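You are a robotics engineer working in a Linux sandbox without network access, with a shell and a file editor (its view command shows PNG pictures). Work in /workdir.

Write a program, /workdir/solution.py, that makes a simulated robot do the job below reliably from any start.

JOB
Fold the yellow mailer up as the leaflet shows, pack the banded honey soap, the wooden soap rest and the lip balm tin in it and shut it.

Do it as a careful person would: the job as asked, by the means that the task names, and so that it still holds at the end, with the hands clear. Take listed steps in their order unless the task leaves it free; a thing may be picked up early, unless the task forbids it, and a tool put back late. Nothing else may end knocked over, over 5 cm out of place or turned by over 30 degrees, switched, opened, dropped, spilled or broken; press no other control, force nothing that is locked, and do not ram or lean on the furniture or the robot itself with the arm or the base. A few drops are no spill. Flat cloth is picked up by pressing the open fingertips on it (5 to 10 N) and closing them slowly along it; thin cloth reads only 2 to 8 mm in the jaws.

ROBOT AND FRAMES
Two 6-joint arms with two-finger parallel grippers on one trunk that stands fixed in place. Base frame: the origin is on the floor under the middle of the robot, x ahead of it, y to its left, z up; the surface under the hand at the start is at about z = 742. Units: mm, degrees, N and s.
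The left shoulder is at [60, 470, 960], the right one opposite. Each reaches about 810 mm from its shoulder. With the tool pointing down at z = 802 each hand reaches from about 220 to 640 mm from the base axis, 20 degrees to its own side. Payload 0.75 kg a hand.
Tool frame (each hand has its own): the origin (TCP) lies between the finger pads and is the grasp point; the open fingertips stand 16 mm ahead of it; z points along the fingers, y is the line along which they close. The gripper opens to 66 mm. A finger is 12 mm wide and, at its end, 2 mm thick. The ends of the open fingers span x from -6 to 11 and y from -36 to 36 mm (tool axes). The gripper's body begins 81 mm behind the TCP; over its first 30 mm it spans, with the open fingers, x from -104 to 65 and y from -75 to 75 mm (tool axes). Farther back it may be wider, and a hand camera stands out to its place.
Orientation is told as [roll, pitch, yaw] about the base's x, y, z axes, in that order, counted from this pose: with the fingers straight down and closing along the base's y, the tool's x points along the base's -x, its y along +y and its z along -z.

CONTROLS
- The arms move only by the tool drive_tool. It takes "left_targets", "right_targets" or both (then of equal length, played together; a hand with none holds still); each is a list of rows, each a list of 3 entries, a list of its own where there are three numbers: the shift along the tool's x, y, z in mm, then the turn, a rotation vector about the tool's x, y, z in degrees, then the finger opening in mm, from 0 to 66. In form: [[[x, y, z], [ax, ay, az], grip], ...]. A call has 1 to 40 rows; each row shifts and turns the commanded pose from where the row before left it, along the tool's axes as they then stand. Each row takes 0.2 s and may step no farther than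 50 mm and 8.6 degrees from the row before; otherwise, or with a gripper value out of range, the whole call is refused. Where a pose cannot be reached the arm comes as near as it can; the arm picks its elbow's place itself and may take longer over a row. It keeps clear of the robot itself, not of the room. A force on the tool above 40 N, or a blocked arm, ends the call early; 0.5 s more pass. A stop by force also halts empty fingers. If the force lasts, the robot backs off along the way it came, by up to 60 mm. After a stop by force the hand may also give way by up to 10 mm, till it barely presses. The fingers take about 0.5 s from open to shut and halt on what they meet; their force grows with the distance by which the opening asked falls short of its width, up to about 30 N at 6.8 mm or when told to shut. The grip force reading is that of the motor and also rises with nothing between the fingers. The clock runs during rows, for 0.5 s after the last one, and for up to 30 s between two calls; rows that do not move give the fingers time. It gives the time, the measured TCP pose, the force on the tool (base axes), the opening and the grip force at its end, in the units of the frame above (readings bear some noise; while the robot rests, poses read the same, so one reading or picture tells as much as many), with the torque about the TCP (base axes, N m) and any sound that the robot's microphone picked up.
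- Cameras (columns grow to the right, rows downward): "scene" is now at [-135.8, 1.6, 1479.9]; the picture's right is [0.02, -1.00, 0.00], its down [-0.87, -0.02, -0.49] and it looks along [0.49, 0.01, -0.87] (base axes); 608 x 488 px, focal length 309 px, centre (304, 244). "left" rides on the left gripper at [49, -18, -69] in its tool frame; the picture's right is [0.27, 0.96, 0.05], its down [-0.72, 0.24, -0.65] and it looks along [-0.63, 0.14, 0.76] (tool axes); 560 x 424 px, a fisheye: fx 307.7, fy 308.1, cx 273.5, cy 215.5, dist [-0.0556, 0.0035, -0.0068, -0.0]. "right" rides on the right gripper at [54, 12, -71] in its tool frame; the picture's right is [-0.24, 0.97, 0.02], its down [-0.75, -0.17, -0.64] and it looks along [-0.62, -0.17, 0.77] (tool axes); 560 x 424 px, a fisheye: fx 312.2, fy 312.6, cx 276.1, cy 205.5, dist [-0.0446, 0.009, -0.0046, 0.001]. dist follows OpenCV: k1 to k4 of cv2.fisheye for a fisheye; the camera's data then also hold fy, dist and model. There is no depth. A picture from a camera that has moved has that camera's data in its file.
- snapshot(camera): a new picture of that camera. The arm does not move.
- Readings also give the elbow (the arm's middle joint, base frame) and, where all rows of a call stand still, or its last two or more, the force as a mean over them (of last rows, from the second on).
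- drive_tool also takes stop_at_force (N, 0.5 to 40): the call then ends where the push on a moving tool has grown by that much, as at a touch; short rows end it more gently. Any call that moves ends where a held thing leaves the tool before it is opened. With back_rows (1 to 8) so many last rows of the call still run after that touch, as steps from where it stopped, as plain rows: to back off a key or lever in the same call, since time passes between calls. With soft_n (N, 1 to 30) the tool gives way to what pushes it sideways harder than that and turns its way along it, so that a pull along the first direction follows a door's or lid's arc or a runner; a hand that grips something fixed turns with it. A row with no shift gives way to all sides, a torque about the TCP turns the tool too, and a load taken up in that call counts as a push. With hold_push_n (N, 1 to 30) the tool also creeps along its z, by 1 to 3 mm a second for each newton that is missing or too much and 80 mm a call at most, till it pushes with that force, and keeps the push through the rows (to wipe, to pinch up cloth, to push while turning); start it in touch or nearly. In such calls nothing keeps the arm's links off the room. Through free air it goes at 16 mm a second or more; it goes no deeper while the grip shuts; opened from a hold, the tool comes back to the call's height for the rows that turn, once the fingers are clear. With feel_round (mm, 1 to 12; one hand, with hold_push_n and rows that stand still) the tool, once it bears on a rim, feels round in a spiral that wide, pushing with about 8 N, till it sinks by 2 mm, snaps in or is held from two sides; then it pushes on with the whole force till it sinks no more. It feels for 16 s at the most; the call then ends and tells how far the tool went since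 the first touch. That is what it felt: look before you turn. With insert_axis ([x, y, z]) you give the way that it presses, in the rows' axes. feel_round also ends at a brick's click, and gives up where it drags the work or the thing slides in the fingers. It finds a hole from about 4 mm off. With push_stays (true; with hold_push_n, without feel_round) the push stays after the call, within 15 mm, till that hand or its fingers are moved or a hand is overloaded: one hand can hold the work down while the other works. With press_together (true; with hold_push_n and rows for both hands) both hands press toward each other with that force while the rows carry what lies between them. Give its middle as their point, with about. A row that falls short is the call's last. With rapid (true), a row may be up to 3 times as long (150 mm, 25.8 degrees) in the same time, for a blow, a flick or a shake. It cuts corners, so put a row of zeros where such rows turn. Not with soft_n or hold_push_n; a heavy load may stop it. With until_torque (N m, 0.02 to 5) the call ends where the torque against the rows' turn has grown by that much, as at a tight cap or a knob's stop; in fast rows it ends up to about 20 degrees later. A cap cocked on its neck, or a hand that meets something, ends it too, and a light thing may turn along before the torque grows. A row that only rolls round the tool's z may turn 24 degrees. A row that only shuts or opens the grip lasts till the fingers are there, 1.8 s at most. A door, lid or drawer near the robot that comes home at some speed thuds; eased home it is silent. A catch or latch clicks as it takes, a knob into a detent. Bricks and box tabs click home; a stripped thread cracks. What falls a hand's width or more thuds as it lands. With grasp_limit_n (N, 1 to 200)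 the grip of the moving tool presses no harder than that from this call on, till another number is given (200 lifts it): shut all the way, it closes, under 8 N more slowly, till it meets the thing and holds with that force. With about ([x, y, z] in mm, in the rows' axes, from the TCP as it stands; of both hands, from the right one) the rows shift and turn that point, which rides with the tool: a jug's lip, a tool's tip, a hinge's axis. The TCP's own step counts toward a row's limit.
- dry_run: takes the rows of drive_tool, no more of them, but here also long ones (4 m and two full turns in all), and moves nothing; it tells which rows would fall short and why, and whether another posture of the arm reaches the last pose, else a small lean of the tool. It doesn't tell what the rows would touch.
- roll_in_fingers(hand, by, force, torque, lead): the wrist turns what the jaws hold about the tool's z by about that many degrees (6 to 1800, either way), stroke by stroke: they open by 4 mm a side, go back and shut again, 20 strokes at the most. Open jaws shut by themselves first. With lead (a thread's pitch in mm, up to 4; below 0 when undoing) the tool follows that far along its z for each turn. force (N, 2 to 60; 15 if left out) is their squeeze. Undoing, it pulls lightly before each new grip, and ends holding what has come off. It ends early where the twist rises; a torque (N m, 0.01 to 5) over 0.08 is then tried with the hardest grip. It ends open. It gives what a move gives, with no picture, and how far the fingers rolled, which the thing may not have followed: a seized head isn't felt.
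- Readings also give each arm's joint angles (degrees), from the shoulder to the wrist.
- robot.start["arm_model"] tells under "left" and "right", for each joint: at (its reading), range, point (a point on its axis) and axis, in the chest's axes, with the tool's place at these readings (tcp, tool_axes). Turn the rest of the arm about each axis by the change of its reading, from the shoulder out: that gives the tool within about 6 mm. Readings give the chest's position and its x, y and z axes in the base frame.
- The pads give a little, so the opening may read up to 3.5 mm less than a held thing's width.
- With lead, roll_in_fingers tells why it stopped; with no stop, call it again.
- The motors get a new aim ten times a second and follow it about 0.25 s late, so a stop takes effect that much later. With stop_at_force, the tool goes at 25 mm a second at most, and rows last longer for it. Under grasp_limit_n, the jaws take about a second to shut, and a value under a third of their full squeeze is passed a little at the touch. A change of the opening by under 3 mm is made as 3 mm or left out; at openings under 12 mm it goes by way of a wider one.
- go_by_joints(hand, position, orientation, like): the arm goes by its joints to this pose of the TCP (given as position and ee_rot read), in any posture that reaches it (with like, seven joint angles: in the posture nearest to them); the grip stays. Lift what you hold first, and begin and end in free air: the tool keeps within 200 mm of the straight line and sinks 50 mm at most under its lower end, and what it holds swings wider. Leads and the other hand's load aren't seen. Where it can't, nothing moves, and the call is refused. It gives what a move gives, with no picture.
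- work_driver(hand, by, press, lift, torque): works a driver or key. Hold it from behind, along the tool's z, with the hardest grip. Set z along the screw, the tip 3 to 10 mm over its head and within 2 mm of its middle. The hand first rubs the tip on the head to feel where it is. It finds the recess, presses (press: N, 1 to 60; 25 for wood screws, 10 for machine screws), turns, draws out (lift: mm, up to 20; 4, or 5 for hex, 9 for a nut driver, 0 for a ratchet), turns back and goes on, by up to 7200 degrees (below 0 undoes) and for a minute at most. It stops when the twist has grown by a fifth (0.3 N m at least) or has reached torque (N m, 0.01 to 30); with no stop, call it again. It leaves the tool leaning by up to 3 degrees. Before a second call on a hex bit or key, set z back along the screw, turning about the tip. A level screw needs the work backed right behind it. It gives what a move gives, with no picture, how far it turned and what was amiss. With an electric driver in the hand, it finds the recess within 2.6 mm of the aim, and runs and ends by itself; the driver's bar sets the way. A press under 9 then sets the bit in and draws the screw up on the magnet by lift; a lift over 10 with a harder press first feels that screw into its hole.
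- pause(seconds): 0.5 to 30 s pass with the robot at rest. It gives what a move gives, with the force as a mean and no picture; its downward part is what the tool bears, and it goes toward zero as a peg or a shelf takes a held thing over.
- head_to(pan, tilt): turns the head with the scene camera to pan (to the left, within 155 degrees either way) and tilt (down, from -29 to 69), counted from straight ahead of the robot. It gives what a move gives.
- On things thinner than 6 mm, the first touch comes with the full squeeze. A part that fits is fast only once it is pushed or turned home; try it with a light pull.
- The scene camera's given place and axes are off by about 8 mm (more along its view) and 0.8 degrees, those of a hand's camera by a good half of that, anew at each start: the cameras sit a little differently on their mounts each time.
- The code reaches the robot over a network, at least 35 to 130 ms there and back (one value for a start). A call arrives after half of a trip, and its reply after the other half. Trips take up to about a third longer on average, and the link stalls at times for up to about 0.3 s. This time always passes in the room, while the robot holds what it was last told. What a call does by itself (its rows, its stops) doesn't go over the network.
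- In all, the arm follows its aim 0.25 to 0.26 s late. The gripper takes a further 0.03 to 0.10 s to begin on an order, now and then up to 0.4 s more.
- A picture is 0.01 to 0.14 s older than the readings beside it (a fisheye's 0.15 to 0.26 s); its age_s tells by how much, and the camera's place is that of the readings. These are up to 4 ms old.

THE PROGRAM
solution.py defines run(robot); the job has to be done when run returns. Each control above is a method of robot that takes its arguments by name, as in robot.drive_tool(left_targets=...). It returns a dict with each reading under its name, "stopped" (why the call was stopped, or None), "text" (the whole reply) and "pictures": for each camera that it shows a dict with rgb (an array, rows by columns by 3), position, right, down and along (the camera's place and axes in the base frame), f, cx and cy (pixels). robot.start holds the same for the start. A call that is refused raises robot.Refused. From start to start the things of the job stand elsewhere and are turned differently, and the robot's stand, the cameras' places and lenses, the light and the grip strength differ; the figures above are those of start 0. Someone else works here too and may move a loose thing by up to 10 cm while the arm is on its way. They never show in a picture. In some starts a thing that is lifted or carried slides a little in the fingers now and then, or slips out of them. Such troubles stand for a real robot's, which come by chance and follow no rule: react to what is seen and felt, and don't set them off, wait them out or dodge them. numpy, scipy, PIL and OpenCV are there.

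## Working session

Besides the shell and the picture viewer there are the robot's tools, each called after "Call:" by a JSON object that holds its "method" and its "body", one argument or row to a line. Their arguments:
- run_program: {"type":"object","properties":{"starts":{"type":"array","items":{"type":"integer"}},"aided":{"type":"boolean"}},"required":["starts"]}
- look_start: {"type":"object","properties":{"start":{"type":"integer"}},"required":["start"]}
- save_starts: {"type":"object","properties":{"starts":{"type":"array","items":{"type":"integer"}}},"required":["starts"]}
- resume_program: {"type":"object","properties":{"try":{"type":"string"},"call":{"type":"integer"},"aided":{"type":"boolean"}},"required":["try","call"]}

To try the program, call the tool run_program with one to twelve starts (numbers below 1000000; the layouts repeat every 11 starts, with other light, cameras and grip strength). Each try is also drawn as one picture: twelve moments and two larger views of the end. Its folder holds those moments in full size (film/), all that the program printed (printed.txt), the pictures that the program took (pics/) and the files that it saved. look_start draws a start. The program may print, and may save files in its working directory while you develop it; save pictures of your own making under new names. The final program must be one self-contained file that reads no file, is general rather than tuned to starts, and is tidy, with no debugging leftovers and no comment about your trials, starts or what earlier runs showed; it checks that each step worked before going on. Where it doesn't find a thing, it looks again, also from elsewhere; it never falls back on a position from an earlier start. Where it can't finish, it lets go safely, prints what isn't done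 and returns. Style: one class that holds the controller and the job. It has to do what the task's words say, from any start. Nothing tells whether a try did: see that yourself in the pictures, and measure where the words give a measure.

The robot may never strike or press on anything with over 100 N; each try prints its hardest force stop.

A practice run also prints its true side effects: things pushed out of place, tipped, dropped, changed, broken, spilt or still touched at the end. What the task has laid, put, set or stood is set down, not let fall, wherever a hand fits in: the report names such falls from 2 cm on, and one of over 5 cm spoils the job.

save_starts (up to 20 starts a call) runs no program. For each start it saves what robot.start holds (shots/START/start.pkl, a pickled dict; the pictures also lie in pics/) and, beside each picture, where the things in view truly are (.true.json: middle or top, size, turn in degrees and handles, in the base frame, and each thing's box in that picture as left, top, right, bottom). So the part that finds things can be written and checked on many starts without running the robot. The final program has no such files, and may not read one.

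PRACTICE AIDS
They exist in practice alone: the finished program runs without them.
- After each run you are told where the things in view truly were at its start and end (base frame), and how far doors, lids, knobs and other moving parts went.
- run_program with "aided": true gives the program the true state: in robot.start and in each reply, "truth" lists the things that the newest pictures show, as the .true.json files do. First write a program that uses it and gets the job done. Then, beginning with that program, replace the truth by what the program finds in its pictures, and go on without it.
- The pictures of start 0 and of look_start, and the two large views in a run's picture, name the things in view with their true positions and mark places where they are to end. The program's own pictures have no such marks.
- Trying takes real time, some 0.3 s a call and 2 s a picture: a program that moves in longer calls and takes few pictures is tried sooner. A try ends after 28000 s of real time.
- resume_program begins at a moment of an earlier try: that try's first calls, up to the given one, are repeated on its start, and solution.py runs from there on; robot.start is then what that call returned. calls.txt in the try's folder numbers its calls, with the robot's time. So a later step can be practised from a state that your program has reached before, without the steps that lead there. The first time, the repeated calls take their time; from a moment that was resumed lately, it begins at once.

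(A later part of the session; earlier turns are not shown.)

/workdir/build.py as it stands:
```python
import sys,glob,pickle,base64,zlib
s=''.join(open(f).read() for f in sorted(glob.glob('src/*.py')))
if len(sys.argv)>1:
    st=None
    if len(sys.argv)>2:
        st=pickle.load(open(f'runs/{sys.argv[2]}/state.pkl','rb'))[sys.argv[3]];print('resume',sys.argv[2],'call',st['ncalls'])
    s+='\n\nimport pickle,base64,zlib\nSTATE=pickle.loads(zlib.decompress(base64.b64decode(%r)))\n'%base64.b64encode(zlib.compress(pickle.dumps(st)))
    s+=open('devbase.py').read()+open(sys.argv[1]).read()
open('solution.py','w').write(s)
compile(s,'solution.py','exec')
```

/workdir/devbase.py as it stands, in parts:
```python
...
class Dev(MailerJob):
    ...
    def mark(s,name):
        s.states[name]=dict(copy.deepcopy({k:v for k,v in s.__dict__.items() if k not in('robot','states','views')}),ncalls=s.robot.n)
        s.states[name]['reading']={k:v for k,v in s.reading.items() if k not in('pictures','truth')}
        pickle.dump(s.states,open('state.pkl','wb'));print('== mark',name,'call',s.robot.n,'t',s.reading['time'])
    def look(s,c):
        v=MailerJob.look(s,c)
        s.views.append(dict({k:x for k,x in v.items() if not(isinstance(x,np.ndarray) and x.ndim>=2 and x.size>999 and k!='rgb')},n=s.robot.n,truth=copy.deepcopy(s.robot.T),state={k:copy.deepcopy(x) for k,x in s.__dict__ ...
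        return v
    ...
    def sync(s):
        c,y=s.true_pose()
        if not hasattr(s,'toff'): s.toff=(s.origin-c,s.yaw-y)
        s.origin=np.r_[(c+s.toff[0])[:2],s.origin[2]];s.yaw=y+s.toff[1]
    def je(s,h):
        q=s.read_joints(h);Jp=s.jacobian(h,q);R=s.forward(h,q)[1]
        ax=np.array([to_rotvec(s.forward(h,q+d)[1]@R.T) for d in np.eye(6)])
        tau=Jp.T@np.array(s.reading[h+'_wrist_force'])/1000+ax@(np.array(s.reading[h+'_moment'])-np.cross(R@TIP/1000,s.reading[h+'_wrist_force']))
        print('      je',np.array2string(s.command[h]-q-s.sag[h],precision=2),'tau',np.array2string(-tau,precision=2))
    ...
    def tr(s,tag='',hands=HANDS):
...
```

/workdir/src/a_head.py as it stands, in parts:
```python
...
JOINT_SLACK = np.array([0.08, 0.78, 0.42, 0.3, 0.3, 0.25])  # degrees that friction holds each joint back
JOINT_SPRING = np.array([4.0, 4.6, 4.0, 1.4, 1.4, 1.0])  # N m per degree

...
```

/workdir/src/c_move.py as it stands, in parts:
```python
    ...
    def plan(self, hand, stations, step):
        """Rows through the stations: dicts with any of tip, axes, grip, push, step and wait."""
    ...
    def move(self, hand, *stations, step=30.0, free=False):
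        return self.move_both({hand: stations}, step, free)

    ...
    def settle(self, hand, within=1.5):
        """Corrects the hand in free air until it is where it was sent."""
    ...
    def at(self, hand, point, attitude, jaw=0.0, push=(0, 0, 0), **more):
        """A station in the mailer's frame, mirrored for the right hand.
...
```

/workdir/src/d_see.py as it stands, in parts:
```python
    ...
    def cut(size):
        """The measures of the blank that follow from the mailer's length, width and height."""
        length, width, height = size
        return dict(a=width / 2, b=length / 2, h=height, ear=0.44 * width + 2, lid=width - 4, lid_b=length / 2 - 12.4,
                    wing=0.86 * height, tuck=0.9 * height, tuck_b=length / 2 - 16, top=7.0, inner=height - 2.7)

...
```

View /workdir/start0/pics/000_scene.png

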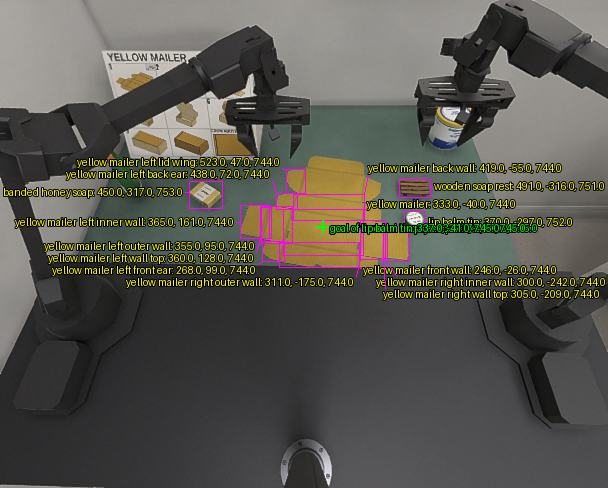

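```bash
cd /workdir && ls runs view runs/009_start3 runs/009_start3/film; cat shots/3/pics/*scene*.true.json 2>/dev/null | head -c 5000; ls shots/3
```

```text
runs:
002_start0
003_start0
003_start1
003_start3
004_start0
004_start3
005_start3
006_start3
007_start3
008_start3
009_start3

runs/009_start3:
calls.txt
film
film.png
printed.txt
solution.py
state.pkl
views.pkl

runs/009_start3/film:
00_71s.png
01_77s.png
02_84s.png
03_90s.png
04_95s.png
05_100s.png
06_106s.png
07_112s.png
08_119s.png
09_127s.png
10_134s.png
11_137s.png

view:
all.png
calfit.pkl
m.png
m2.png
mos0.npy
mos1.npy
mos3.npy
{"time_s": 0.0, "things": [{"name": "yellow mailer", "centre": [354.0, 41.0, 741.0], "size": [186.0, 112.0, 3.0], "yaw": -91.0, "tilt": 0, "foot_top_z": [739.0, 742.0], "box": [251, 200, 309, 233]}, {"name": "banded honey soap", "centre": [450.0, 353.0, 751.0], "size": [75.0, 53.0, 23.0], "yaw": -13.0, "tilt": 0, "foot_top_z": [739.0, 762.0], "box": [175, 186, 199, 209]}, {"name": "yellow mailer inside", "top": [359.0, 41.0, 742.0], "size": [142.0, 86.0], "yaw": -91.0}, {"name": "wooden soap rest", "centre": [540.0, -209.0, 747.0], "size": [85.0, 56.0, 16.0], "yaw": -3.0, "tilt": 0, "foot_top_z": [739.0, 755.0], "box": [337, 157, 355, 176]}, {"name": "lip balm tin", "centre": [330.0, -267.0, 748.0], "size": [46.0, 46.0, 18.0], "yaw": -117.0, "tilt": 0, "foot_top_z": [739.0, 758.0], "box": [365, 207, 380, 221]}, {"name": "yellow mailer right inner wall", "centre": [353.0, -140.0, 741.0], "handles": [[352.0, -158.0, 741.0]], "moves": "turns", "axis": [-1.0, 0.01, 0.0], "pivot": [353.0, -113.0, 741.0], "now": 0.0, "shut_open": [90.0, 0.0], "box": [324, 199, 343, 227]}, {"name": "yellow mailer right wall top", "centre": [353.0, -110.0, 741.0], "moves": "turns", "axis": [-1.0, 0.01, 0.0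], "pivot": [353.0, -106.0, 741.0], "now": 0.0, "shut_open": [90.0, 0.0], "box": [322, 200, 327, 227]}, {"name": "yellow mailer right outer wall", "centre": [353.0, -80.0, 741.0], "moves": "turns", "axis": [-1.0, 0.01, 0.0], "pivot": [353.0, -52.0, 741.0], "now": -0.0, "shut_open": [90.0, 0.0], "box": [306, 199, 326, 229]}, {"name": "yellow mailer right front ear", "centre": [271.0, -73.0, 741.0], "handles": [[274.0, -92.0, 741.0]], "moves": "turns", "axis": [-1.0, 0.01, 0.0], "pivot": [270.0, -48.0, 741.0], "now": -0.0, "shut_open": [90.0, 0.0], "box": [308, 228, 325, 243]}, {"name": "yellow mailer right back ear", "centre": [435.0, -75.0, 741.0], "handles": [[432.0, -93.0, 741.0]], "moves": "turns", "axis": [-1.0, 0.01, 0.0], "pivot": [437.0, -50.0, 741.0], "now": 0.0, "shut_open": [90.0, 0.0], "box": [304, 188, 320, 200]}, {"name": "yellow mailer left outer wall", "centre": [356.0, 161.0, 741.0], "moves": "turns", "axis": [1.0, -0.01, 0.0], "pivot": [355.0, 134.0, 741.0], "now": -0.0, "shut_open": [90.0, 0.0], "box": [234, 203, 252, 234]}, {"name": "yellow mailer left wall top", "centre": [356.0, 191.0, 741.0], "moves": "turns", "axis": [1.0, -0.01, 0.0], "pivot": [356.0, 188.0, 741.0], "now": 0.0, "shut_open": [90.0, 0.0], "box": [232, 205, 236, 233]}, {"name": "yellow mailer left front ear", "centre": [274.0, 156.0, 741.0], "handles": [[277.0, 175.0, 741.0]], "moves": "turns", "axis": [1.0, -0.01, 0.0], "pivot": [272.0, 131.0, 741.0], "now": -0.0, "shut_open": [90.0, 0.0], "box": [236, 233, 252, 247]}, {"name": "yellow mailer left inner wall", "centre": [356.0, 221.0, 741.0], "handles": [[357.0, 240.0, 741.0]], "moves": "turns", "axis": [1.0, -0.01, 0.0], "pivot": [356.0, 195.0, 741.0], "now": 0.0, "shut_open": [90.0, 0.0], "box": [216, 205, 234, 233]}, {"name": "yellow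 mailer front wall", "centre": [271.0, 42.0, 741.0], "moves": "turns", "axis": [0.01, 1.0, 0.0], "pivot": [298.0, 41.0, 741.0], "now": 0.0, "shut_open": [90.0, 0.0], "box": [252, 228, 309, 247]}, {"name": "yellow mailer left back ear", "centre": [438.0, 154.0, 741.0], "handles": [[435.0, 173.0, 741.0]], "moves": "turns", "axis": [1.0, -0.01, 0.0], "pivot": [439.0, 130.0, 741.0], "now": 0.0, "shut_open": [90.0, 0.0], "box": [238, 191, 253, 204]}]}pics
start.pkl
```

```bash
cd /workdir && sed -i 's/JOINT_SPRING = np.array(\[4.0, 4.6, 4.0, 1.4, 1.4, 1.0\])/JOINT_SPRING = np.array([1.5, 4.6, 4.0, 1.2, 1.2, 1.0])/' src/a_head.py && cat > e3.py <<'E'

def arc(r,ang): return r*np.cos(np.radians(ang)),r*np.sin(np.radians(ang))
def experiment(J):
    c=J.cut(J.size);a,b,H=c['a'],c['b'],c['h'];v=18
    h='left'
    def P(r,ang,**k):
        du,z=arc(r,ang);return J.at(h,(-a-du,v,z+1.5),att,jaw=-33,**k)
    for att,off in (((10,0,-90),18),((10,0,-90),25),((20,0,-90),25)):
        J.sync();print(att,off)
        J.move(h,J.at(h,(-a-H-8,v,12),att,jaw=-33,step=10),free=True);J.settle(h)
        J.move(h,J.at(h,(-a-H-8,v,-3),att,jaw=-33,step=3),J.at(h,(-a-H+off,v,-5),att,jaw=-33,step=4));J.tr('touch',[h]);J.je(h)
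        for z in (0,4,8,12,16,22):
            J.move(h,J.at(h,(-a-H+off,v,z),att,jaw=-33),step=3);J.tr(z,[h])
        if J.robot.T['front wall']['now']>10: break
    else: return
    J.look(h)
    J.mark('lifted')
    for ang in (60,75,90):
        J.move(h,P(H-15,ang),step=5);J.tr(ang,[h])
    J.look(h)
    J.move(h,P(H-15,60),P(H-10,30),step=5);J.tr('back',[h])
    J.reading=J.robot.pause(seconds=10);J.tr('wait',[h])
    h='right';at2=(0,35,-90)
    J.move(h,dict(push=(0,0,0)),J.at(h,(40,-10,20),at2),J.at(h,(40,80,20),at2,step=15),J.at(h,(40,80,7),at2,step=4),dict(push=(0,0,-20),wait=1));J.tr('hold',[h]);J.sync()
    h='left'
    for ang in (60,90,105,120):
        J.move(h,P(H-15,ang),step=5);J.tr(ang,[h])
    J.look(h);J.look('scene')
    J.move(h,P(H-15,90),P(H-15,60),step=5);J.tr('back',[h])
    J.reading=J.robot.pause(seconds=10);J.tr('wait',[h])
    for ang in (90,120,135,150):
        J.move(h,P(H-15,ang),step=5);J.tr(ang,[h])
    J.look(h)
    J.move(h,P(H-15,120),P(H-15,90),P(H-15,60),step=5);J.tr('back',[h])
    J.reading=J.robot.pause(seconds=10);J.tr('wait',[h])
    J.mark('front')
E
python3 build.py e3.py 009_start3 held
```

```text
resume 009_start3 call 36
```

Call:
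{"method": "resume_program", "body": {
  "try": "009_start3",
  "call": 36,
  "aided": true
}}

```text
start 3: the program ran to its end; ended at 129 s after 29 calls; force stops 0; side effects: gift is still touched; picture: runs/010_start3/film.png
truly, at the start (base frame, mm): yellow mailer middle [354.0, 41.0, 741.0], turned -91.0 degrees; banded honey soap middle [450.0, 353.0, 751.0], turned -13.0 degrees; yellow mailer inside top [359.0, 41.0, 742.0], turned -91.0 degrees; wooden soap rest middle [540.0, -209.0, 747.0], turned -3.0 degrees; lip balm tin middle [330.0, -267.0, 748.0], turned -117.0 degrees; yellow mailer right inner wall middle [353.0, -140.0, 741.0], turned to 0.0 degrees (shut 90.0, open 0.0); yellow mailer right wall top middle [353.0, -110.0, 741.0], turned to 0.0 degrees (shut 90.0, open 0.0); yellow mailer right outer wall middle [353.0, -80.0, 741.0], turned to -0.0 degrees (shut 90.0, open 0.0); yellow mailer right front ear middle [271.0, -73.0, 741.0], turned to -0.0 degrees (shut 90.0, open 0.0); yellow mailer right back ear middle [435.0, -75.0, 741.0], turned to 0.0 degrees (shut 90.0, open 0.0); yellow mailer left outer wall middle [356.0, 161.0, 741.0], turned to -0.0 degrees (shut 90.0, open 0.0); yellow mailer left wall top middle [356.0, 191.0, 741.0], turned to 0.0 degrees (shut 90.0, open 0.0); yellow mailer left front ear middle [274.0, 156.0, 741.0], turned to -0.0 degrees (shut 90.0, open 0.0); yellow mailer left inner wall middle [356.0, 221.0, 741.0], turned to 0.0 degrees (shut 90.0, open 0.0); yellow mailer front wall middle [271.0, 42.0, 741.0], turned to 0.0 degrees (shut 90.0, open 0.0); yellow mailer left back ear middle [438.0, 154.0, 741.0], turned to 0.0 degrees (shut 90.0, open 0.0)
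truly, at the end (base frame, mm): yellow mailer middle [413.0, 42.0, 741.0], turned -89.0 degrees; banded honey soap middle [450.0, 353.0, 751.0], turned -13.0 degrees; yellow mailer inside top [417.0, 42.0, 742.0], turned -89.0 degrees; wooden soap rest middle [540.0, -209.0, 747.0], turned -3.0 degrees; lip balm tin middle [330.0, -267.0, 748.0], turned -117.0 degrees; yellow mailer back wall middle [496.0, 43.0, 741.0], turned to 0.0 degrees (shut 90.0, open 0.0); yellow mailer front wall middle [330.0, 40.0, 741.0], turned to 0.5 degrees (shut 90.0, open 0.0); yellow mailer left front ear middle [329.0, 155.0, 741.0], turned to 0.0 degrees (shut 90.0, open 0.0); yellow mailer left back ear middle [493.0, 157.0, 741.0], turned to 0.1 degrees (shut 90.0, open 0.0); yellow mailer left outer wall middle [411.0, 162.0, 741.0], turned to 0.2 degrees (shut 90.0, open 0.0); yellow mailer right back ear middle [497.0, -71.0, 741.0], turned to 0.0 degrees (shut 90.0, open 0.0); yellow mailer lid middle [578.0, 44.0, 741.0], turned to -0.0 degrees (shut 90.0, open 0.0); yellow mailer right outer wall middle [415.0, -79.0, 741.0], turned to 0.0 degrees (shut 90.0, open 0.0); yellow mailer right front ear middle [333.0, -74.0, 741.0], turned to 0.0 degrees (shut 90.0, open 0.0); yellow mailer left wall top middle [411.0, 192.0, 741.0], turned to 0.1 degrees (shut 90.0, open 0.0); yellow mailer right wall top middle [415.0, -109.0, 741.0], turned to 0.1 degrees (shut 90.0, open 0.0)
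truly, parts that move: yellow mailer right inner wall turns from 90 (shut) to 0 (open) degrees: 0 at the start, 0 to 0 on the way, -0 at the end; yellow mailer right wall top turns from 90 (shut) to 0 (open) degrees: 0 at the start, 0 to 0.1 on the way, 0.1 at the end; yellow mailer right outer wall turns from 90 (shut) to 0 (open) degrees: -0 at the start, -0 to -0 on the way, 0 at the end; yellow mailer right front ear turns from 90 (shut) to 0 (open) degrees: -0 at the start, -0 to -0 on the way, 0 at the end; yellow mailer right back ear turns from 90 (shut) to 0 (open) degrees: 0 at the start, 0 to 0 on the way, 0 at the end; yellow mailer left outer wall turns from 90 (shut) to 0 (open) degrees: -0 at the start, -0 to 0.2 on the way, 0.2 at the end; yellow mailer left wall top turns from 90 (shut) to 0 (open) degrees: 0 at the start, 0 to 0.1 on the way, 0.1 at the end; yellow mailer left front ear turns from 90 (shut) to 0 (open) degrees: -0 at the start, -0 to -0 on the way, 0 at the end
```

```bash
cd /workdir && ./p
```

```text
## /workdir/runs/010_start3
(10, 0, -90) 18
40 touch: L[-77.7 10.6 6.1] m[-17.6 -7.4 5.3] F[-11.1 9.2 14.5] box[5.6 -2.1 1.6] y-1.0 t0 
 je [2.25 1.47 -0.42 0.2 -1.41 -0.91] tau [2.39 4.16 -1.88 0.88 -2.56 -0.16]
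41 0: L[-76.8 10.5 6.6] m[-16.7 -7.5 0.9] F[-5.3 1.5 1.1] box[6.6 -2.1 1.6] y-0.0 t0 
42 4: L[-76.9 10.7 7.1] m[-16.8 -7.3 -2.6] F[-4.7 -1.2 -2.9] box[6.6 -2.1 1.6] y-0.0 t0 
43 8: L[-76.9 10.7 10.3] m[-16.8 -7.3 -3.4] F[-3.5 -1.8 -3.1] box[6.6 -2.1 1.6] y-0.0 t0 fw=4
44 12: L[-60.4 19.6 17.7] m[-0.3 1.6 -0. ] F[-0.7 -0.2 -1.5] box[6.6 -2.1 1.6] y-0.0 t0 
45 16: L[-59.6 18.4 21.7] m[0.5 0.4 0. ] F[0.2 -0.4 -2. ] box[6.6 -2.1 1.6] y-0.0 t0 
46 22: L[-59.5 18.3 27.8] m[0.6 0.3 0. ] F[0.6 0.3 -2. ] box[6.6 -2.1 1.6] y-0.0 t0 
(10, 0, -90) 25
48 touch: L[-77.5 9.3 6. ] m[-24.4 -8.7 5.3] F[-13.9 13.1 16.5] box[5.6 -2.2 1.6] y-1.0 t0 
 je [2.88 1.57 -0.59 0.61 -1.81 -1.28] tau [2.86 4.11 -3.28 1.05 -3.61 -0.3 ]
49 0: L[-75.2 7.4 5.9] m[-22. -10.6 0.2] F[-7.1 0.5 1.8] box[7.6 -3.2 1.6] y-1.0 t0 
50 4: L[-75.1 7.5 6. ] m[-22. -10.5 -3.7] F[-5.6 -0.5 -2.8] box[7.6 -3.2 1.6] y-1.0 t0 
51 8: L[-75.1 7.6 9.5] m[-22. -10.4 -4.2] F[-5.3 -2.3 -2.8] box[7.6 -3.2 1.6] y-1.0 t0 fw=4
52 12: L[-74.9 8.3 11.7] m[-21.8 -9.7 -6.1] F[-5.2 -2.4 -5.7] box[8.6 -3.2 1.6] y-1.0 t0 fw=5
53 16: L[-53.8 19.1 20.8] m[-0.7 1.1 -0.9] F[-0.4 -0.4 -1.5] box[8.6 -3.2 1.6] y-1.0 t0 
54 22: L[-54.5 18.7 26.5] m[-1.4 0.7 -1.2] F[0.3 -0.5 -1.7] box[8.6 -3.2 1.6] y-1.0 t0 
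(20, 0, -90) 25
59 touch: L[-78.4 9.2 12.3] m[-23.8 -8.8 6. ] F[-16.7 15.4 23.1] box[6.6 -3.2 1.6] y-0.0 t0 
 je [3.1 1.87 -1.02 0.32 -1.27 -1.34] tau [3.52 6.61 -2.93 1.25 -3.41 -0.36]
60 0: L[-75.7 7.1 12.5] m[-21.1 -10.9 1.2] F[-8.1 1.2 -1. ] box[9.6 -4.2 1.6] y1.0 t0 
61 4: L[-75.7 7.1 12.6] m[-21.1 -10.9 -2.7] F[-6.8 0. -1.3] box[9.6 -4.2 1.6] y1.0 t0 
62 8: L[-75.6 7.4 14.3] m[-21. -10.6 -5. ] F[-4.8 -2.8 -2.7] box[9.6 -4.2 1.6] y1.0 t0 fw=2
63 12: L[-75.5 7.7 17.8] m[-20.9 -10.3 -5.5] F[-5.1 -3.1 -3.4] box[9.6 -4.2 1.6] y1.0 t0 fw=6
64 16: L[-54. 20.6 25.1] m[0.5 2.6 -2.2] F[0.2 -0.2 -1.7] box[9.6 -4.2 1.6] y1.0 t0 
65 22: L[-53. 19.1 31.1] m[1.6 1.1 -2.2] F[0.4 0.5 -2.4] box[9.6 -4.2 1.6] y1.0 t0 
. 
```

```bash
cd /workdir && sed -i 's/JOINT_SPRING = np.array(\[1.5, 4.6, 4.0, 1.2, 1.2, 1.0\])/JOINT_SPRING = np.array([0.75, 4.6, 4.0, 1.37, 0.65, 0.18])/' src/a_head.py && cat > e4.py <<'E'

def arc(r,ang): return r*np.cos(np.radians(ang)),r*np.sin(np.radians(ang))
def experiment(J):
    c=J.cut(J.size);a,b,H,E=c['a'],c['b'],c['h'],c['ear']
    h='left';u=-a-23;att=(0,10,0)
    J.sync()
    def P(r,ang,**k):
        dv,z=arc(r,ang);return J.at(h,(u,b-3+dv,z+1.5),att,jaw=33,**k)
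    J.move(h,J.at(h,(u,b+E+5,60),att,jaw=33),J.at(h,(u,b+E+5,12),att,jaw=33,step=10),free=True);J.settle(h)
    J.look(h)
    J.move(h,J.at(h,(u,b+E+5,-3),att,jaw=33,step=3),J.at(h,(u,b+E-3,-4),att,jaw=33,step=3,push=(0,-4,0)));J.tr('touch',[h]);J.je(h)
    for ang in (5,10,15,20,30,45):
        f=arc(4,ang)
        J.move(h,P(E,ang,push=(0,-f[0],0)),step=3);J.tr(ang,[h]);J.je(h)
    J.look(h)
    J.move(h,P(E+8,30),P(E+8,3),step=5);J.tr('back',[h])
    J.mark('lifted')
    for top in (60,90,120,150):
        J.move(h,*[P(E-15,x) for x in range(15,top+1,15)],step=5);J.tr(top,[h])
        J.move(h,*[P(E-15,x) for x in range(top,14,-15)],step=8);J.tr('back',[h])
        J.reading=J.robot.pause(seconds=10);J.tr('wait',[h])
    J.reading=J.robot.pause(seconds=30);J.tr('wait',[h])
    J.look(h)
E
python3 build.py e4.py 009_start3 held
```

```text
resume 009_start3 call 36
```

Call:
{"method": "resume_program", "body": {
  "try": "009_start3",
  "call": 36,
  "aided": true
}}

```text
start 3: the program ran to its end; ended at 211 s after 27 calls; force stops 0; side effects: gift is still touched; picture: runs/011_start3/film.png
truly, at the start (base frame, mm): yellow mailer middle [354.0, 41.0, 741.0], turned -91.0 degrees; banded honey soap middle [450.0, 353.0, 751.0], turned -13.0 degrees; yellow mailer inside top [359.0, 41.0, 742.0], turned -91.0 degrees; wooden soap rest middle [540.0, -209.0, 747.0], turned -3.0 degrees; lip balm tin middle [330.0, -267.0, 748.0], turned -117.0 degrees; yellow mailer right inner wall middle [353.0, -140.0, 741.0], turned to 0.0 degrees (shut 90.0, open 0.0); yellow mailer right wall top middle [353.0, -110.0, 741.0], turned to 0.0 degrees (shut 90.0, open 0.0); yellow mailer right outer wall middle [353.0, -80.0, 741.0],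 turned to -0.0 degrees (shut 90.0, open 0.0); yellow mailer right front ear middle [271.0, -73.0, 741.0], turned to -0.0 degrees (shut 90.0, open 0.0); yellow mailer right back ear middle [435.0, -75.0, 741.0], turned to 0.0 degrees (shut 90.0, open 0.0); yellow mailer left outer wall middle [356.0, 161.0, 741.0], turned to -0.0 degrees (shut 90.0, open 0.0); yellow mailer left wall top middle [356.0, 191.0, 741.0], turned to 0.0 degrees (shut 90.0, open 0.0); yellow mailer left front ear middle [274.0, 156.0, 741.0], turned to -0.0 degrees (shut 90.0, open 0.0); yellow mailer left inner wall middle [356.0, 221.0, 741.0], turned to 0.0 degrees (shut 90.0, open 0.0); yellow mailer front wall middle [271.0, 42.0, 741.0], turned to 0.0 degrees (shut 90.0, open 0.0); yellow mailer left back ear middle [438.0, 154.0, 741.0], turned to 0.0 degrees (shut 90.0, open 0.0)
truly, at the end (base frame, mm): yellow mailer middle [406.0, 45.0, 741.0], turned -91.0 degrees; banded honey soap middle [450.0, 353.0, 751.0], turned -13.0 degrees; yellow mailer inside top [410.0, 45.0, 742.0], turned -91.0 degrees; wooden soap rest middle [540.0, -209.0, 747.0], turned -3.0 degrees; lip balm tin middle [330.0, -267.0, 748.0], turned -117.0 degrees; yellow mailer left front ear middle [326.0, 143.0, 764.0], turned to 73.4 degrees (shut 90.0, open 0.0); yellow mailer back wall middle [489.0, 43.0, 741.0], turned to 0.0 degrees (shut 90.0, open 0.0); yellow mailer left outer wall middle [408.0, 165.0, 741.0], turned to 0.0 degrees (shut 90.0, open 0.0); yellow mailer left wall top middle [409.0, 195.0, 741.0], turned to 0.1 degrees (shut 90.0, open 0.0); yellow mailer front wall middle [323.0, 46.0, 741.0], turned to -0.0 degrees (shut 90.0, open 0.0); yellow mailer left inner wall middle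 [410.0, 225.0, 741.0], turned to -0.0 degrees (shut 90.0, open 0.0); yellow mailer left back ear middle [490.0, 157.0, 741.0], turned to 0.0 degrees (shut 90.0, open 0.0); yellow mailer lid middle [571.0, 41.0, 741.0], turned to -0.0 degrees (shut 90.0, open 0.0); yellow mailer right back ear middle [486.0, -71.0, 741.0], turned to 0.0 degrees (shut 90.0, open 0.0); yellow mailer right outer wall middle [404.0, -76.0, 741.0], turned to 0.0 degrees (shut 90.0, open 0.0); yellow mailer left lid wing middle [573.0, 143.0, 741.0], turned to 0.0 degrees (shut 90.0, open 0.0)
truly, parts that move: yellow mailer right inner wall turns from 90 (shut) to 0 (open) degrees: 0 at the start, 0 to 0 on the way, 0 at the end; yellow mailer right wall top turns from 90 (shut) to 0 (open) degrees: 0 at the start, 0 to 0.1 on the way, 0.1 at the end; yellow mailer right outer wall turns from 90 (shut) to 0 (open) degrees: -0 at the start, -0 to -0 on the way, 0 at the end; yellow mailer right front ear turns from 90 (shut) to 0 (open) degrees: -0 at the start, -0 to -0 on the way, 0 at the end; yellow mailer right back ear turns from 90 (shut) to 0 (open) degrees: 0 at the start, 0 to 0 on the way, 0 at the end; yellow mailer left outer wall turns from 90 (shut) to 0 (open) degrees: -0 at the start, -0 to 0.1 on the way, 0 at the end; yellow mailer left wall top turns from 90 (shut) to 0 (open) degrees: 0 at the start, 0 to 0.1 on the way, 0.1 at the end; yellow mailer left front ear turns from 90 (shut) to 0 (open) degrees: -0 at the start, -0 to 142.9 on the way, 73.4 at the end
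```

```bash
cd /workdir && ./p
```

```text
## /workdir/runs/011_start3
41 touch: L[-78.6 115.5 5.5] m[1. 5.1 3.7] F[-7.7 15.8 21.3] box[5.6 -2.1 1.6] y-1.0 t0 
 je [-2.12 1.34 -0.9 -0.62 -1.55 1.48] tau [-2.27 4.86 -3.19 -0.76 -2.86 0.22]
42 5: L[-78.9 109.6 12.3] m[0.6 -0.5 0.5] F[0.1 5.5 -2.3] box[6.6 -3.1 1.6] y-0.0 t0 lfe=7
 je [-1.44 -0.88 -0.59 -0.42 -0.43 0.2 ] tau [-1.62 -1.77 -2.23 -0.48 -0.68 0.06]
43 10: L[-79. 109.3 15.9] m[0.6 -0.2 -0.3] F[0. 4.7 -2.2] box[6.6 -3.1 1.6] y-0.0 t0 lfe=11
 je [-1.4 -0.95 -0.68 -0.48 -0.2 0.04] tau [-1.34 -1.57 -1.95 -0.44 -0.57 0.02]
44 15: L[-79. 108.2 21.5] m[0.5 -0.3 0.8] F[1.2 3.7 -1.6] box[6.6 -3.1 1.6] y-0.0 t0 lfe=17
 je [-1.3 -0.71 -0.82 -0.63 -0.08 0.03] tau [-1.45 -0.96 -1.08 -0.43 -0.19 0.01]
45 20: L[-79. 106.8 25.6] m[0.5 -0.4 0.7] F[0.4 4.1 -1.8] box[6.6 -3.1 1.6] y-0.0 t0 lfe=22
 je [-1.23 -0.73 -0.81 -0.73 -0.04 0.16] tau [-1.3 -1.21 -1.51 -0.42 -0.4 0.01]
46 30: L[-78.8 102.6 34.4] m[0.7 -0.8 1.3] F[-0.4 4.7 -0.3] box[6.6 -3.1 1.6] y-0.0 t0 lfe=33
 je [-1.21 -0.65 -0.77 -0.29 -0.01 -0.43] tau [-1.19 -0.78 -1.61 -0.44 -0.61 -0. ]
47 45: L[-79.5 93.1 46.6] m[0.1 -2.1 2.7] F[0.6 2.3 -1.6] box[6.6 -3.1 1.6] y-0.0 t0 lfe=47
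 je [-0.81 -0.47 -0.64 -0.24 -0.06 -0.36] tau [-0.78 -0.89 -0.92 -0.36 -0.22 -0.05]
49 back: L[-81.4 118.1 11.4] m[-1.8 -0.1 1. ] F[-0.1 -0.8 1. ] box[6.6 -3.1 1.6] y-0.0 t0 lfe=19
== mark lifted call 49 t 111.3
50 60: L[-78.6 79.8 38.8] m[1. 2.8 -0.3] F[0.8 0.5 -2.6] box[6.6 -3.1 1.6] y-0.0 t0 lfe=63
51 back: L[-79.5 95.2 16.4] m[0.1 1.2 -0.4] F[-0. 0.3 2. ] box[6.6 -3.1 1.6] y-0.0 t0 lfe=38
52 wait: L[-79.5 95.2 16.4] m[0.1 1.2 -0.4] F[0.2 0.3 1.8] box[6.6 -3.1 1.6] y-0.0 t0 lfe=38
53 90: L[-77.4 62.6 43.3] m[2.1 4. -0.7] F[-1.2 2.5 -0.1] box[6.6 -3.1 1.6] y-0.0 t0 lfe=86
54 back: L[-80.9 94.4 17.3] m[-1.4 0.4 0.5] F[1. 0.2 1.2] box[6.6 -3.1 1.6] y-0.0 t0 lfe=42
55 wait: L[-80.4 95. 17.1] m[-0.9 1. 0.4] F[0.1 -0.6 1.2] box[6.6 -3.1 1.6] y-0.0 t0 lfe=42
56 120: L[-76.8 43.4 38.9] m[2.8 3.2 -0.2] F[-2.2 3.1 1.3] box[6.6 -3.1 1.6] y-0.0 t0 lfe=118
57 back: L[-80.7 94.9 16.8] m[-1.1 0.8 0. ] F[-0. 0.6 1.2] box[6.6 -2.1 1.6] y-0.0 t0 lfe=59
58 wait: L[-80.8 94.9 16.6] m[-1.2 0.8 -0.2] F[0.2 -1.7 1.5] box[6.6 -2.1 1.6] y-0.0 t0 lfe=59
59 150: L[-72.2 34.4 27.2] m[7.3 7.7 1.6] F[-4.1 8.2 4.1] box[6.6 -2.1 1.6] y-0.0 t0 lfe=143
60 back: L[-81.2 95.4 16.4] m[-1.6 1.3 -0.3] F[-0.2 0.6 0.3] box[6.6 -2.1 1.6] y-0.0 t0 lfe=73
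61 wait: L[-81.5 95.9 16.2] m[-1.9 1.8 -0.6] F[-0.8 0.9 0.5] box[6.6 -2.1 1.6] y-0.0 t0 lfe=73
62 wait: L[-81.5 95.9 16.2] m[-1.9 1.9 -0.6] F[-0.9 -0.9 1.9] box[6.6 -2.1 1.6] y-0.0 t0 lfe=73
. 
```

```bash
cd /workdir
cat > e4.py <<'E'

def arc(r,ang): return r*np.cos(np.radians(ang)),r*np.sin(np.radians(ang))
def experiment(J):
    c=J.cut(J.size);a,b,H,E=c['a'],c['b'],c['h'],c['ear']
    h='left';u=-a-23;att=(0,10,0)
    J.sync()
    def P(r,ang,**k):
        dv,z=arc(r,ang);return J.at(h,(u,b-3+dv,z+1.5),att,jaw=33,**k)
    J.move(h,*[P(E-15,x) for x in range(15,91,15)],step=5);J.tr(90,[h])
    J.move(h,J.at(h,(u,b+3,E-15),att,grip=0,step=6));J.tr('shut',[h])
    def P(r,ang,**k):
        dv,z=arc(r,ang);return J.at(h,(u,b-3+dv,z+3),att,**k)
    for x in (120,135,145,155,165,175,185):
        J.move(h,P(E-15,x),step=5);J.tr(x,[h])
    J.look(h)
    J.move(h,*[P(E-15,x) for x in range(165,44,-15)],step=8);J.tr('back',[h])
    J.reading=J.robot.pause(seconds=10);J.tr('wait',[h])
    J.mark('ear')
    J.move(h,*[P(E-15,x) for x in range(60,181,15)],step=8);J.tr('again',[h])
    J.reading=J.robot.pause(seconds=30);J.tr('wait',[h])
    J.move(h,*[P(E-15,x) for x in range(165,44,-15)],step=8);J.tr('back',[h])
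    J.look(h)
E
python3 build.py e4.py 011_start3 lifted
```

```text
resume 011_start3 call 49
```

Call:
{"method": "resume_program", "body": {
  "try": "011_start3",
  "call": 49,
  "aided": true
}}

```text
start 3: the program ran to its end; ended at 179 s after 16 calls; force stops 0; side effects: gift is still touched; gift left front ear is still touched; picture: runs/012_start3/film.png
truly, at the start (base frame, mm): yellow mailer middle [354.0, 41.0, 741.0], turned -91.0 degrees; banded honey soap middle [450.0, 353.0, 751.0], turned -13.0 degrees; yellow mailer inside top [359.0, 41.0, 742.0], turned -91.0 degrees; wooden soap rest middle [540.0, -209.0, 747.0], turned -3.0 degrees; lip balm tin middle [330.0, -267.0, 748.0], turned -117.0 degrees; yellow mailer right inner wall middle [353.0, -140.0, 741.0], turned to 0.0 degrees (shut 90.0, open 0.0); yellow mailer right wall top middle [353.0, -110.0, 741.0], turned to 0.0 degrees (shut 90.0, open 0.0); yellow mailer right outer wall middle [353.0, -80.0, 741.0], turned to -0.0 degrees (shut 90.0, open 0.0); yellow mailer right front ear middle [271.0, -73.0, 741.0], turned to -0.0 degrees (shut 90.0, open 0.0); yellow mailer right back ear middle [435.0, -75.0, 741.0], turned to 0.0 degrees (shut 90.0, open 0.0); yellow mailer left outer wall middle [356.0, 161.0, 741.0], turned to -0.0 degrees (shut 90.0, open 0.0); yellow mailer left wall top middle [356.0, 191.0, 741.0], turned to 0.0 degrees (shut 90.0, open 0.0); yellow mailer left front ear middle [274.0, 156.0, 741.0], turned to -0.0 degrees (shut 90.0, open 0.0); yellow mailer left inner wall middle [356.0, 221.0, 741.0], turned to 0.0 degrees (shut 90.0, open 0.0); yellow mailer front wall middle [271.0, 42.0, 741.0], turned to 0.0 degrees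 (shut 90.0, open 0.0); yellow mailer left back ear middle [438.0, 154.0, 741.0], turned to 0.0 degrees (shut 90.0, open 0.0)
truly, at the end (base frame, mm): yellow mailer middle [406.0, 45.0, 741.0], turned -91.0 degrees; banded honey soap middle [450.0, 353.0, 751.0], turned -13.0 degrees; yellow mailer inside top [410.0, 44.0, 742.0], turned -91.0 degrees; wooden soap rest middle [540.0, -209.0, 747.0], turned -3.0 degrees; lip balm tin middle [330.0, -267.0, 748.0], turned -117.0 degrees; yellow mailer left front ear middle [326.0, 153.0, 758.0], turned to 44.8 degrees (shut 90.0, open 0.0); yellow mailer back wall middle [489.0, 43.0, 741.0], turned to 0.0 degrees (shut 90.0, open 0.0); yellow mailer left outer wall middle [408.0, 165.0, 741.0], turned to 0.1 degrees (shut 90.0, open 0.0); yellow mailer left wall top middle [409.0, 195.0, 741.0], turned to 0.1 degrees (shut 90.0, open 0.0); yellow mailer left inner wall middle [410.0, 225.0, 741.0], turned to -0.0 degrees (shut 90.0, open 0.0); yellow mailer left back ear middle [490.0, 157.0, 741.0], turned to 0.0 degrees (shut 90.0, open 0.0); yellow mailer front wall middle [323.0, 46.0, 741.0], turned to -0.0 degrees (shut 90.0, open 0.0); yellow mailer lid middle [571.0, 41.0, 741.0], turned to -0.0 degrees (shut 90.0, open 0.0); yellow mailer right back ear middle [486.0, -71.0, 741.0], turned to 0.0 degrees (shut 90.0, open 0.0); yellow mailer right outer wall middle [404.0, -76.0, 741.0], turned to 0.0 degrees (shut 90.0, open 0.0); yellow mailer left lid wing middle [573.0, 143.0, 741.0], turned to 0.0 degrees (shut 90.0, open 0.0)
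truly, parts that move: yellow mailer right inner wall turns from 90 (shut) to 0 (open) degrees: 0 at the start, 0 to 0 on the way, 0 at the end; yellow mailer right wall top turns from 90 (shut) to 0 (open) degrees: 0 at the start, 0 to 0 on the way, 0 at the end; yellow mailer right outer wall turns from 90 (shut) to 0 (open) degrees: -0 at the start, -0 to -0 on the way, 0 at the end; yellow mailer right front ear turns from 90 (shut) to 0 (open) degrees: -0 at the start, -0 to -0 on the way, 0 at the end; yellow mailer right back ear turns from 90 (shut) to 0 (open) degrees: 0 at the start, 0 to 0 on the way, 0 at the end; yellow mailer left outer wall turns from 90 (shut) to 0 (open) degrees: -0 at the start, -0 to 0.1 on the way, 0.1 at the end; yellow mailer left wall top turns from 90 (shut) to 0 (open) degrees: 0 at the start, 0 to 0.1 on the way, 0.1 at the end; yellow mailer left front ear turns from 90 (shut) to 0 (open) degrees: -0 at the start, -0 to 89.1 on the way, 44.8 at the end
```

```bash
cd /workdir && ./p
```

```text
## /workdir/runs/012_start3
50 90: L[-78.8 62.8 43.3] m[0.8 4.3 -0.7] F[-1.2 2.5 0.6] box[5.6 -2.2 1.6] y-1.0 t0 lfe=89
51 shut: L[-80.4 98.2 37.1] m[-0.9 1.1 0.3] F[2. -1.4 -0.8] box[5.6 -2.2 1.6] y-1.0 t0 lfe=61
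52 120: L[-79.4 75.1 34.5] m[0.1 2.4 -0.4] F[-1.3 1.9 0.2] box[5.6 -2.2 1.6] y-1.0 t0 lfe=61
53 135: L[-78.5 67.9 28.4] m[1.1 2.8 -0.6] F[-1.6 1.7 1.6] box[5.6 -2.2 1.6] y-1.0 t0 lfe=61
54 145: L[-78.4 63.3 23.5] m[1.2 2.3 -0.6] F[-2.3 1.9 0.4] box[5.6 -2.2 1.6] y-1.0 t0 lfe=61
55 155: L[-79. 59.5 17.3] m[0.6 1.8 -1.2] F[-1.6 1.8 1. ] box[5.6 -2.2 1.6] y-1.0 t0 lfe=61
56 165: L[-79.6 57.5 10.8] m[-0. 2. -1.7] F[-1.1 1.7 1.9] box[5.6 -2.2 1.6] y-1.0 t0 lfe=61
57 175: L[-79.4 55.7 5.9] m[0.1 1.3 -0.3] F[-1.1 1.1 0.7] box[5.6 -2.2 1.6] y-1.0 t0 lfe=61
58 185: L[-79. 54.9 3.3] m[0.6 0.4 3.6] F[-2.4 5.2 7.4] box[5.6 -2.2 1.6] y-1.0 t0 lfe=61
60 back: L[-81.3 117.3 29.6] m[-1.8 0.3 0.6] F[1.1 -0.6 -0.6] box[5.6 -2.2 1.6] y-1.0 t0 lfe=45
61 wait: L[-81.2 117.3 29.6] m[-1.7 0.3 0.6] F[2.4 -1.3 -0.8] box[5.6 -1.2 1.6] y-1.0 t0 lfe=45
== mark ear call 61 t 139.5
62 again: L[-78.3 55.8 3.5] m[1.3 1.5 0.5] F[-1.1 2.2 4. ] box[5.6 -1.2 1.6] y-1.0 t0 lfe=46
63 wait: L[-78.3 55.7 3.4] m[1.3 1.4 0.4] F[-1.8 2.9 2.6] box[5.6 -1.2 1.6] y-1.0 t0 lfe=46
64 back: L[-81.5 118.1 29.5] m[-1.9 1. 0.5] F[1.2 -1. -0.2] box[5.6 -1.2 1.6] y-1.0 t0 lfe=45
. 
```

```bash
cd /workdir && cat > e4.py <<'E'

def arc(r,ang): return r*np.cos(np.radians(ang)),r*np.sin(np.radians(ang))
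def experiment(J):
    c=J.cut(J.size);a,b,H,E=c['a'],c['b'],c['h'],c['ear']
    h='left';u=-a-23;att=(0,25,0)
    J.sync()
    def P(r,ang,**k):
        dv,z=arc(r,ang);return J.at(h,(u,b-3+dv,z+3),att,**k)
    J.move(h,J.at(h,(u,b+E-20,40),att),J.at(h,(u,b+E+10,40),att,grip=0,wait=2),P(E+8,3,step=8))
    J.move(h,*[P(E-12,x) for x in range(0,91,15)],step=5);J.tr(90,[h])
    for x in (120,135,145,155,165,175,185):
        J.move(h,P(E-12,x),step=5);J.tr(x,[h])
    J.look(h)
    J.move(h,*[P(E-12,x) for x in range(165,29,-15)],step=8);J.tr('back',[h])
    J.reading=J.robot.pause(seconds=10);J.tr('wait',[h])
    J.mark('ear')
    J.move(h,*[P(E-12,x) for x in range(60,181,15)],step=8);J.tr('again',[h])
    J.reading=J.robot.pause(seconds=30);J.tr('wait',[h])
    J.move(h,*[P(E-12,x) for x in range(165,29,-15)],step=8);J.tr('back',[h])
    J.look(h)
E
python3 build.py e4.py 011_start3 lifted
```

```text
resume 011_start3 call 49
```

Call:
{"method": "resume_program", "body": {
  "try": "011_start3",
  "call": 49,
  "aided": true
}}

```text
start 3: the program ran to its end; ended at 182 s after 16 calls; force stops 0; side effects: gift is still touched; picture: runs/013_start3/film.png
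truly, at the start (base frame, mm): yellow mailer middle [354.0, 41.0, 741.0], turned -91.0 degrees; banded honey soap middle [450.0, 353.0, 751.0], turned -13.0 degrees; yellow mailer inside top [359.0, 41.0, 742.0], turned -91.0 degrees; wooden soap rest middle [540.0, -209.0, 747.0], turned -3.0 degrees; lip balm tin middle [330.0, -267.0, 748.0], turned -117.0 degrees; yellow mailer right inner wall middle [353.0, -140.0, 741.0], turned to 0.0 degrees (shut 90.0, open 0.0); yellow mailer right wall top middle [353.0, -110.0, 741.0], turned to 0.0 degrees (shut 90.0, open 0.0); yellow mailer right outer wall middle [353.0, -80.0, 741.0], turned to -0.0 degrees (shut 90.0, open 0.0); yellow mailer right front ear middle [271.0, -73.0, 741.0], turned to -0.0 degrees (shut 90.0, open 0.0); yellow mailer right back ear middle [435.0, -75.0, 741.0], turned to 0.0 degrees (shut 90.0, open 0.0); yellow mailer left outer wall middle [356.0, 161.0, 741.0], turned to -0.0 degrees (shut 90.0, open 0.0); yellow mailer left wall top middle [356.0, 191.0, 741.0], turned to 0.0 degrees (shut 90.0, open 0.0); yellow mailer left front ear middle [274.0, 156.0, 741.0], turned to -0.0 degrees (shut 90.0, open 0.0); yellow mailer left inner wall middle [356.0, 221.0, 741.0], turned to 0.0 degrees (shut 90.0, open 0.0); yellow mailer front wall middle [271.0, 42.0, 741.0], turned to 0.0 degrees (shut 90.0, open 0.0); yellow mailer left back ear middle [438.0, 154.0, 741.0], turned to 0.0 degrees (shut 90.0, open 0.0)
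truly, at the end (base frame, mm): yellow mailer middle [409.0, 42.0, 741.0], turned -90.0 degrees; banded honey soap middle [450.0, 353.0, 751.0], turned -13.0 degrees; yellow mailer inside top [413.0, 42.0, 742.0], turned -90.0 degrees; wooden soap rest middle [540.0, -209.0, 747.0], turned -3.0 degrees; lip balm tin middle [330.0, -267.0, 748.0], turned -117.0 degrees; yellow mailer back wall middle [492.0, 42.0, 741.0], turned to 0.0 degrees (shut 90.0, open 0.0); yellow mailer left front ear middle [326.0, 125.0, 765.0], turned to 103.7 degrees (shut 90.0, open 0.0); yellow mailer left outer wall middle [408.0, 162.0, 741.0], turned to 0.1 degrees (shut 90.0, open 0.0); yellow mailer left wall top middle [408.0, 192.0, 741.0], turned to 0.1 degrees (shut 90.0, open 0.0); yellow mailer left inner wall middle [407.0, 222.0, 741.0], turned to -0.0 degrees (shut 90.0, open 0.0); yellow mailer left back ear middle [490.0, 157.0, 741.0], turned to 0.1 degrees (shut 90.0, open 0.0); yellow mailer front wall middle [326.0, 41.0, 741.0], turned to -0.0 degrees (shut 90.0, open 0.0); yellow mailer lid middle [574.0, 43.0, 741.0], turned to -0.0 degrees (shut 90.0, open 0.0); yellow mailer right back ear middle [491.0, -72.0, 741.0], turned to 0.0 degrees (shut 90.0, open 0.0); yellow mailer right outer wall middle [409.0, -79.0, 741.0], turned to 0.0 degrees (shut 90.0, open 0.0); yellow mailer left lid wing middle [573.0, 144.0, 741.0], turned to 0.0 degrees (shut 90.0, open 0.0)
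truly, parts that move: yellow mailer right inner wall turns from 90 (shut) to 0 (open) degrees: 0 at the start, 0 to 0 on the way, 0 at the end; yellow mailer right wall top turns from 90 (shut) to 0 (open) degrees: 0 at the start, 0 to 0 on the way, 0 at the end; yellow mailer right outer wall turns from 90 (shut) to 0 (open) degrees: -0 at the start, -0 to -0 on the way, 0 at the end; yellow mailer right front ear turns from 90 (shut) to 0 (open) degrees: -0 at the start, -0 to -0 on the way, -0 at the end; yellow mailer right back ear turns from 90 (shut) to 0 (open) degrees: 0 at the start, 0 to 0 on the way, 0 at the end; yellow mailer left outer wall turns from 90 (shut) to 0 (open) degrees: -0 at the start, -0 to 0.1 on the way, 0.1 at the end; yellow mailer left wall top turns from 90 (shut) to 0 (open) degrees: 0 at the start, 0 to 0.1 on the way, 0.1 at the end; yellow mailer left front ear turns from 90 (shut) to 0 (open) degrees: -0 at the start, -0 to 172 on the way, 103.7 at the end
```

```bash
cd /workdir && ./p
```

```text
## /workdir/runs/013_start3
51 90: L[-79.6 93.7 42. ] m[-0. 2.6 -0.7] F[-1.2 2.9 1. ] box[7.6 -4.2 1.6] y-0.0 t0 lfe=88
52 120: L[-78.2 74.2 37.7] m[1.3 3. 0.3] F[-1. 1.7 1. ] box[7.6 -4.2 1.6] y-0.0 t0 lfe=116
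53 135: L[-78.5 64.4 31.1] m[1.1 1.4 -0. ] F[0.3 2.3 1.2] box[7.6 -4.2 1.6] y-0.0 t0 lfe=134
54 145: L[-78.6 59.6 25.8] m[1. 1.1 -0. ] F[-1.1 2.1 1.6] box[7.6 -4.2 1.6] y-0.0 t0 lfe=144
55 155: L[-79. 56.2 20.2] m[0.6 1.2 0.4] F[-0.7 2. 2.1] box[7.6 -4.2 1.6] y-0.0 t0 lfe=154
56 165: L[-78.8 53.2 13.6] m[0.7 0.6 0.3] F[-1.6 0.9 2.4] box[7.6 -4.2 1.6] y-0.0 t0 lfe=165
57 175: L[-78.9 52. 8.9] m[0.7 0.5 2.4] F[-1.7 4.2 6. ] box[7.6 -4.2 1.6] y-0.0 t0 lfe=172
58 185: L[-78.6 51. 8.6] m[1. -0.4 9.1] F[-9.9 15.5 23.5] box[7.6 -4.2 1.6] y-0.0 t0 lfe=172
60 back: L[-81.4 123.5 23.4] m[-1.8 -2. 0.5] F[0.8 -1.4 2.4] box[7.6 -4.2 1.6] y-0.0 t0 lfe=95
61 wait: L[-81.5 123.9 23. ] m[-1.9 -1.6 0.1] F[-0.1 -0.5 1.5] box[7.6 -4.2 1.6] y-0.0 t0 lfe=95
== mark ear call 61 t 142.3
62 again: L[-79. 52.2 8.5] m[0.5 0.9 5.5] F[-7.8 12.1 18.4] box[7.6 -4.2 1.6] y-0.0 t0 lfe=172
63 wait: L[-78.5 51.7 8.6] m[1. 0.4 5.6] F[-7.9 9.7 16.7] box[8.6 -4.2 1.6] y-0.0 t0 lfe=172
64 back: L[-80.5 124.2 23.3] m[-1. -1.3 0.4] F[-0.5 -0.7 1.5] box[8.6 -4.2 1.6] y-0.0 t0 lfe=104
. 
```

```bash
cd /workdir
cat > t.py <<'E'
import pickle,numpy as np,cv2
L=pickle.load(open('runs/004_start3/log.pkl','rb'))
print(type(L),len(L))
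for i,e in enumerate(L):
    if isinstance(e,dict): print(i,list(e.keys())[:12])
    else: print(i,[ (type(x).__name__, list(x.keys())[:4] if isinstance(x,dict) else (x if isinstance(x,str) else '')) for x in e])
E
python3 t.py | head -30; ls runs/004_start3/pics
```

```text
<class 'tuple'> 2
0 [('tuple', ''), ('tuple', ''), ('tuple', ''), ('tuple', ''), ('tuple', ''), ('tuple', ''), ('tuple', ''), ('tuple', ''), ('tuple', ''), ('tuple', ''), ('tuple', ''), ('tuple', ''), ('tuple', ''), ('tuple', ''), ('tuple', ''), ('tuple', ''), ('tuple', ''), ('tuple', ''), ('tuple', ''), ('tuple', ''), ('tuple', ''), ('tuple', ''), ('tuple', ''), ('tuple', ''), ('tuple', ''), ('tuple', ''), ('tuple', ''), ('tuple', ''), ('tuple', ''), ('tuple', ''), ('tuple', ''), ('tuple', ''), ('tuple', ''), ('tuple', ''), ('tuple', ''), ('tuple', ''), ('tuple', ''), ('tuple', ''), ('tuple', ''), ('tuple', ''), ('tuple', ''), ('tuple', ''), ('tuple', ''), ('tuple', ''), ('tuple', ''), ('tuple', ''), ('tuple', ''), ('tuple', ''), ('tuple', ''), ('tuple', ''), ('tuple', ''), ('tuple', ''), ('tuple', ''), ('tuple', ''), ('tuple', ''), ('tuple', ''), ('tuple', ''), ('tuple', ''), ('tuple', ''), ('tuple', ''), ('tuple', ''), ('tuple', ''), ('tuple', ''), ('tuple', ''), ('tuple', ''), ('tuple', ''), ('tuple', ''), ('tuple', ''), ('tuple', ''), ('tuple', ''), ('tuple', ''), ('tuple', ''), ('tuple', ''), ('tuple', ''), ('tuple', ''), ('tuple', ''), ('tuple', ''), ('tuple', ''), ('tuple', ''), ('tuple', ''), ('tuple', ''), ('tuple', ''), ('tuple', ''), ('tuple', ''), ('tuple', ''), ('tuple', ''), ('tuple', ''), ('tuple', ''), ('tuple', ''), ('tuple', ''), ('tuple', ''), ('tuple', ''), ('tuple', ''), ('tuple', ''), ('tuple', ''), ('tuple', ''), ('tuple', ''), ('tuple', ''), ('tuple', ''), ('tuple', ''), ('tuple',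 ''), ('tuple', ''), ('tuple', ''), ('tuple', ''), ('tuple', ''), ('tuple', ''), ('tuple', ''), ('tuple', ''), ('tuple', ''), ('tuple', ''), ('tuple', ''), ('tuple', ''), ('tuple', ''), ('tuple', ''), ('tuple', ''), ('tuple', ''), ('tuple', ''), ('tuple', ''), ('tuple', ''), ('tuple', ''), ('tuple', ''), ('tuple', ''), ('tuple', ''), ('tuple', ''), ('tuple', ''), ('tuple', ''), ('tuple', ''), ('tuple', ''), ('tuple', ''), ('tuple', ''), ('tuple', ''), ('tuple', ''), ('tuple', ''), ('tuple', ''), ('tuple', '')]
1 [('tuple', ''), ('tuple', ''), ('tuple', ''), ('tuple', ''), ('tuple', ''), ('tuple', '')]
000_left.json
000_left.png
000_right.json
000_right.png
000_scene.json
000_scene.png
005_right.json
005_right.png
006_left.json
006_left.png
009_right.json
009_right.png
010_left.json
010_left.png
014_right.json
014_right.png
015_left.json
015_left.png
018_right.json
018_right.png
019_left.json
019_left.png
023_right.json
023_right.png
024_left.json
024_left.png
028_right.json
028_right.png
029_left.json
029_left.png
```

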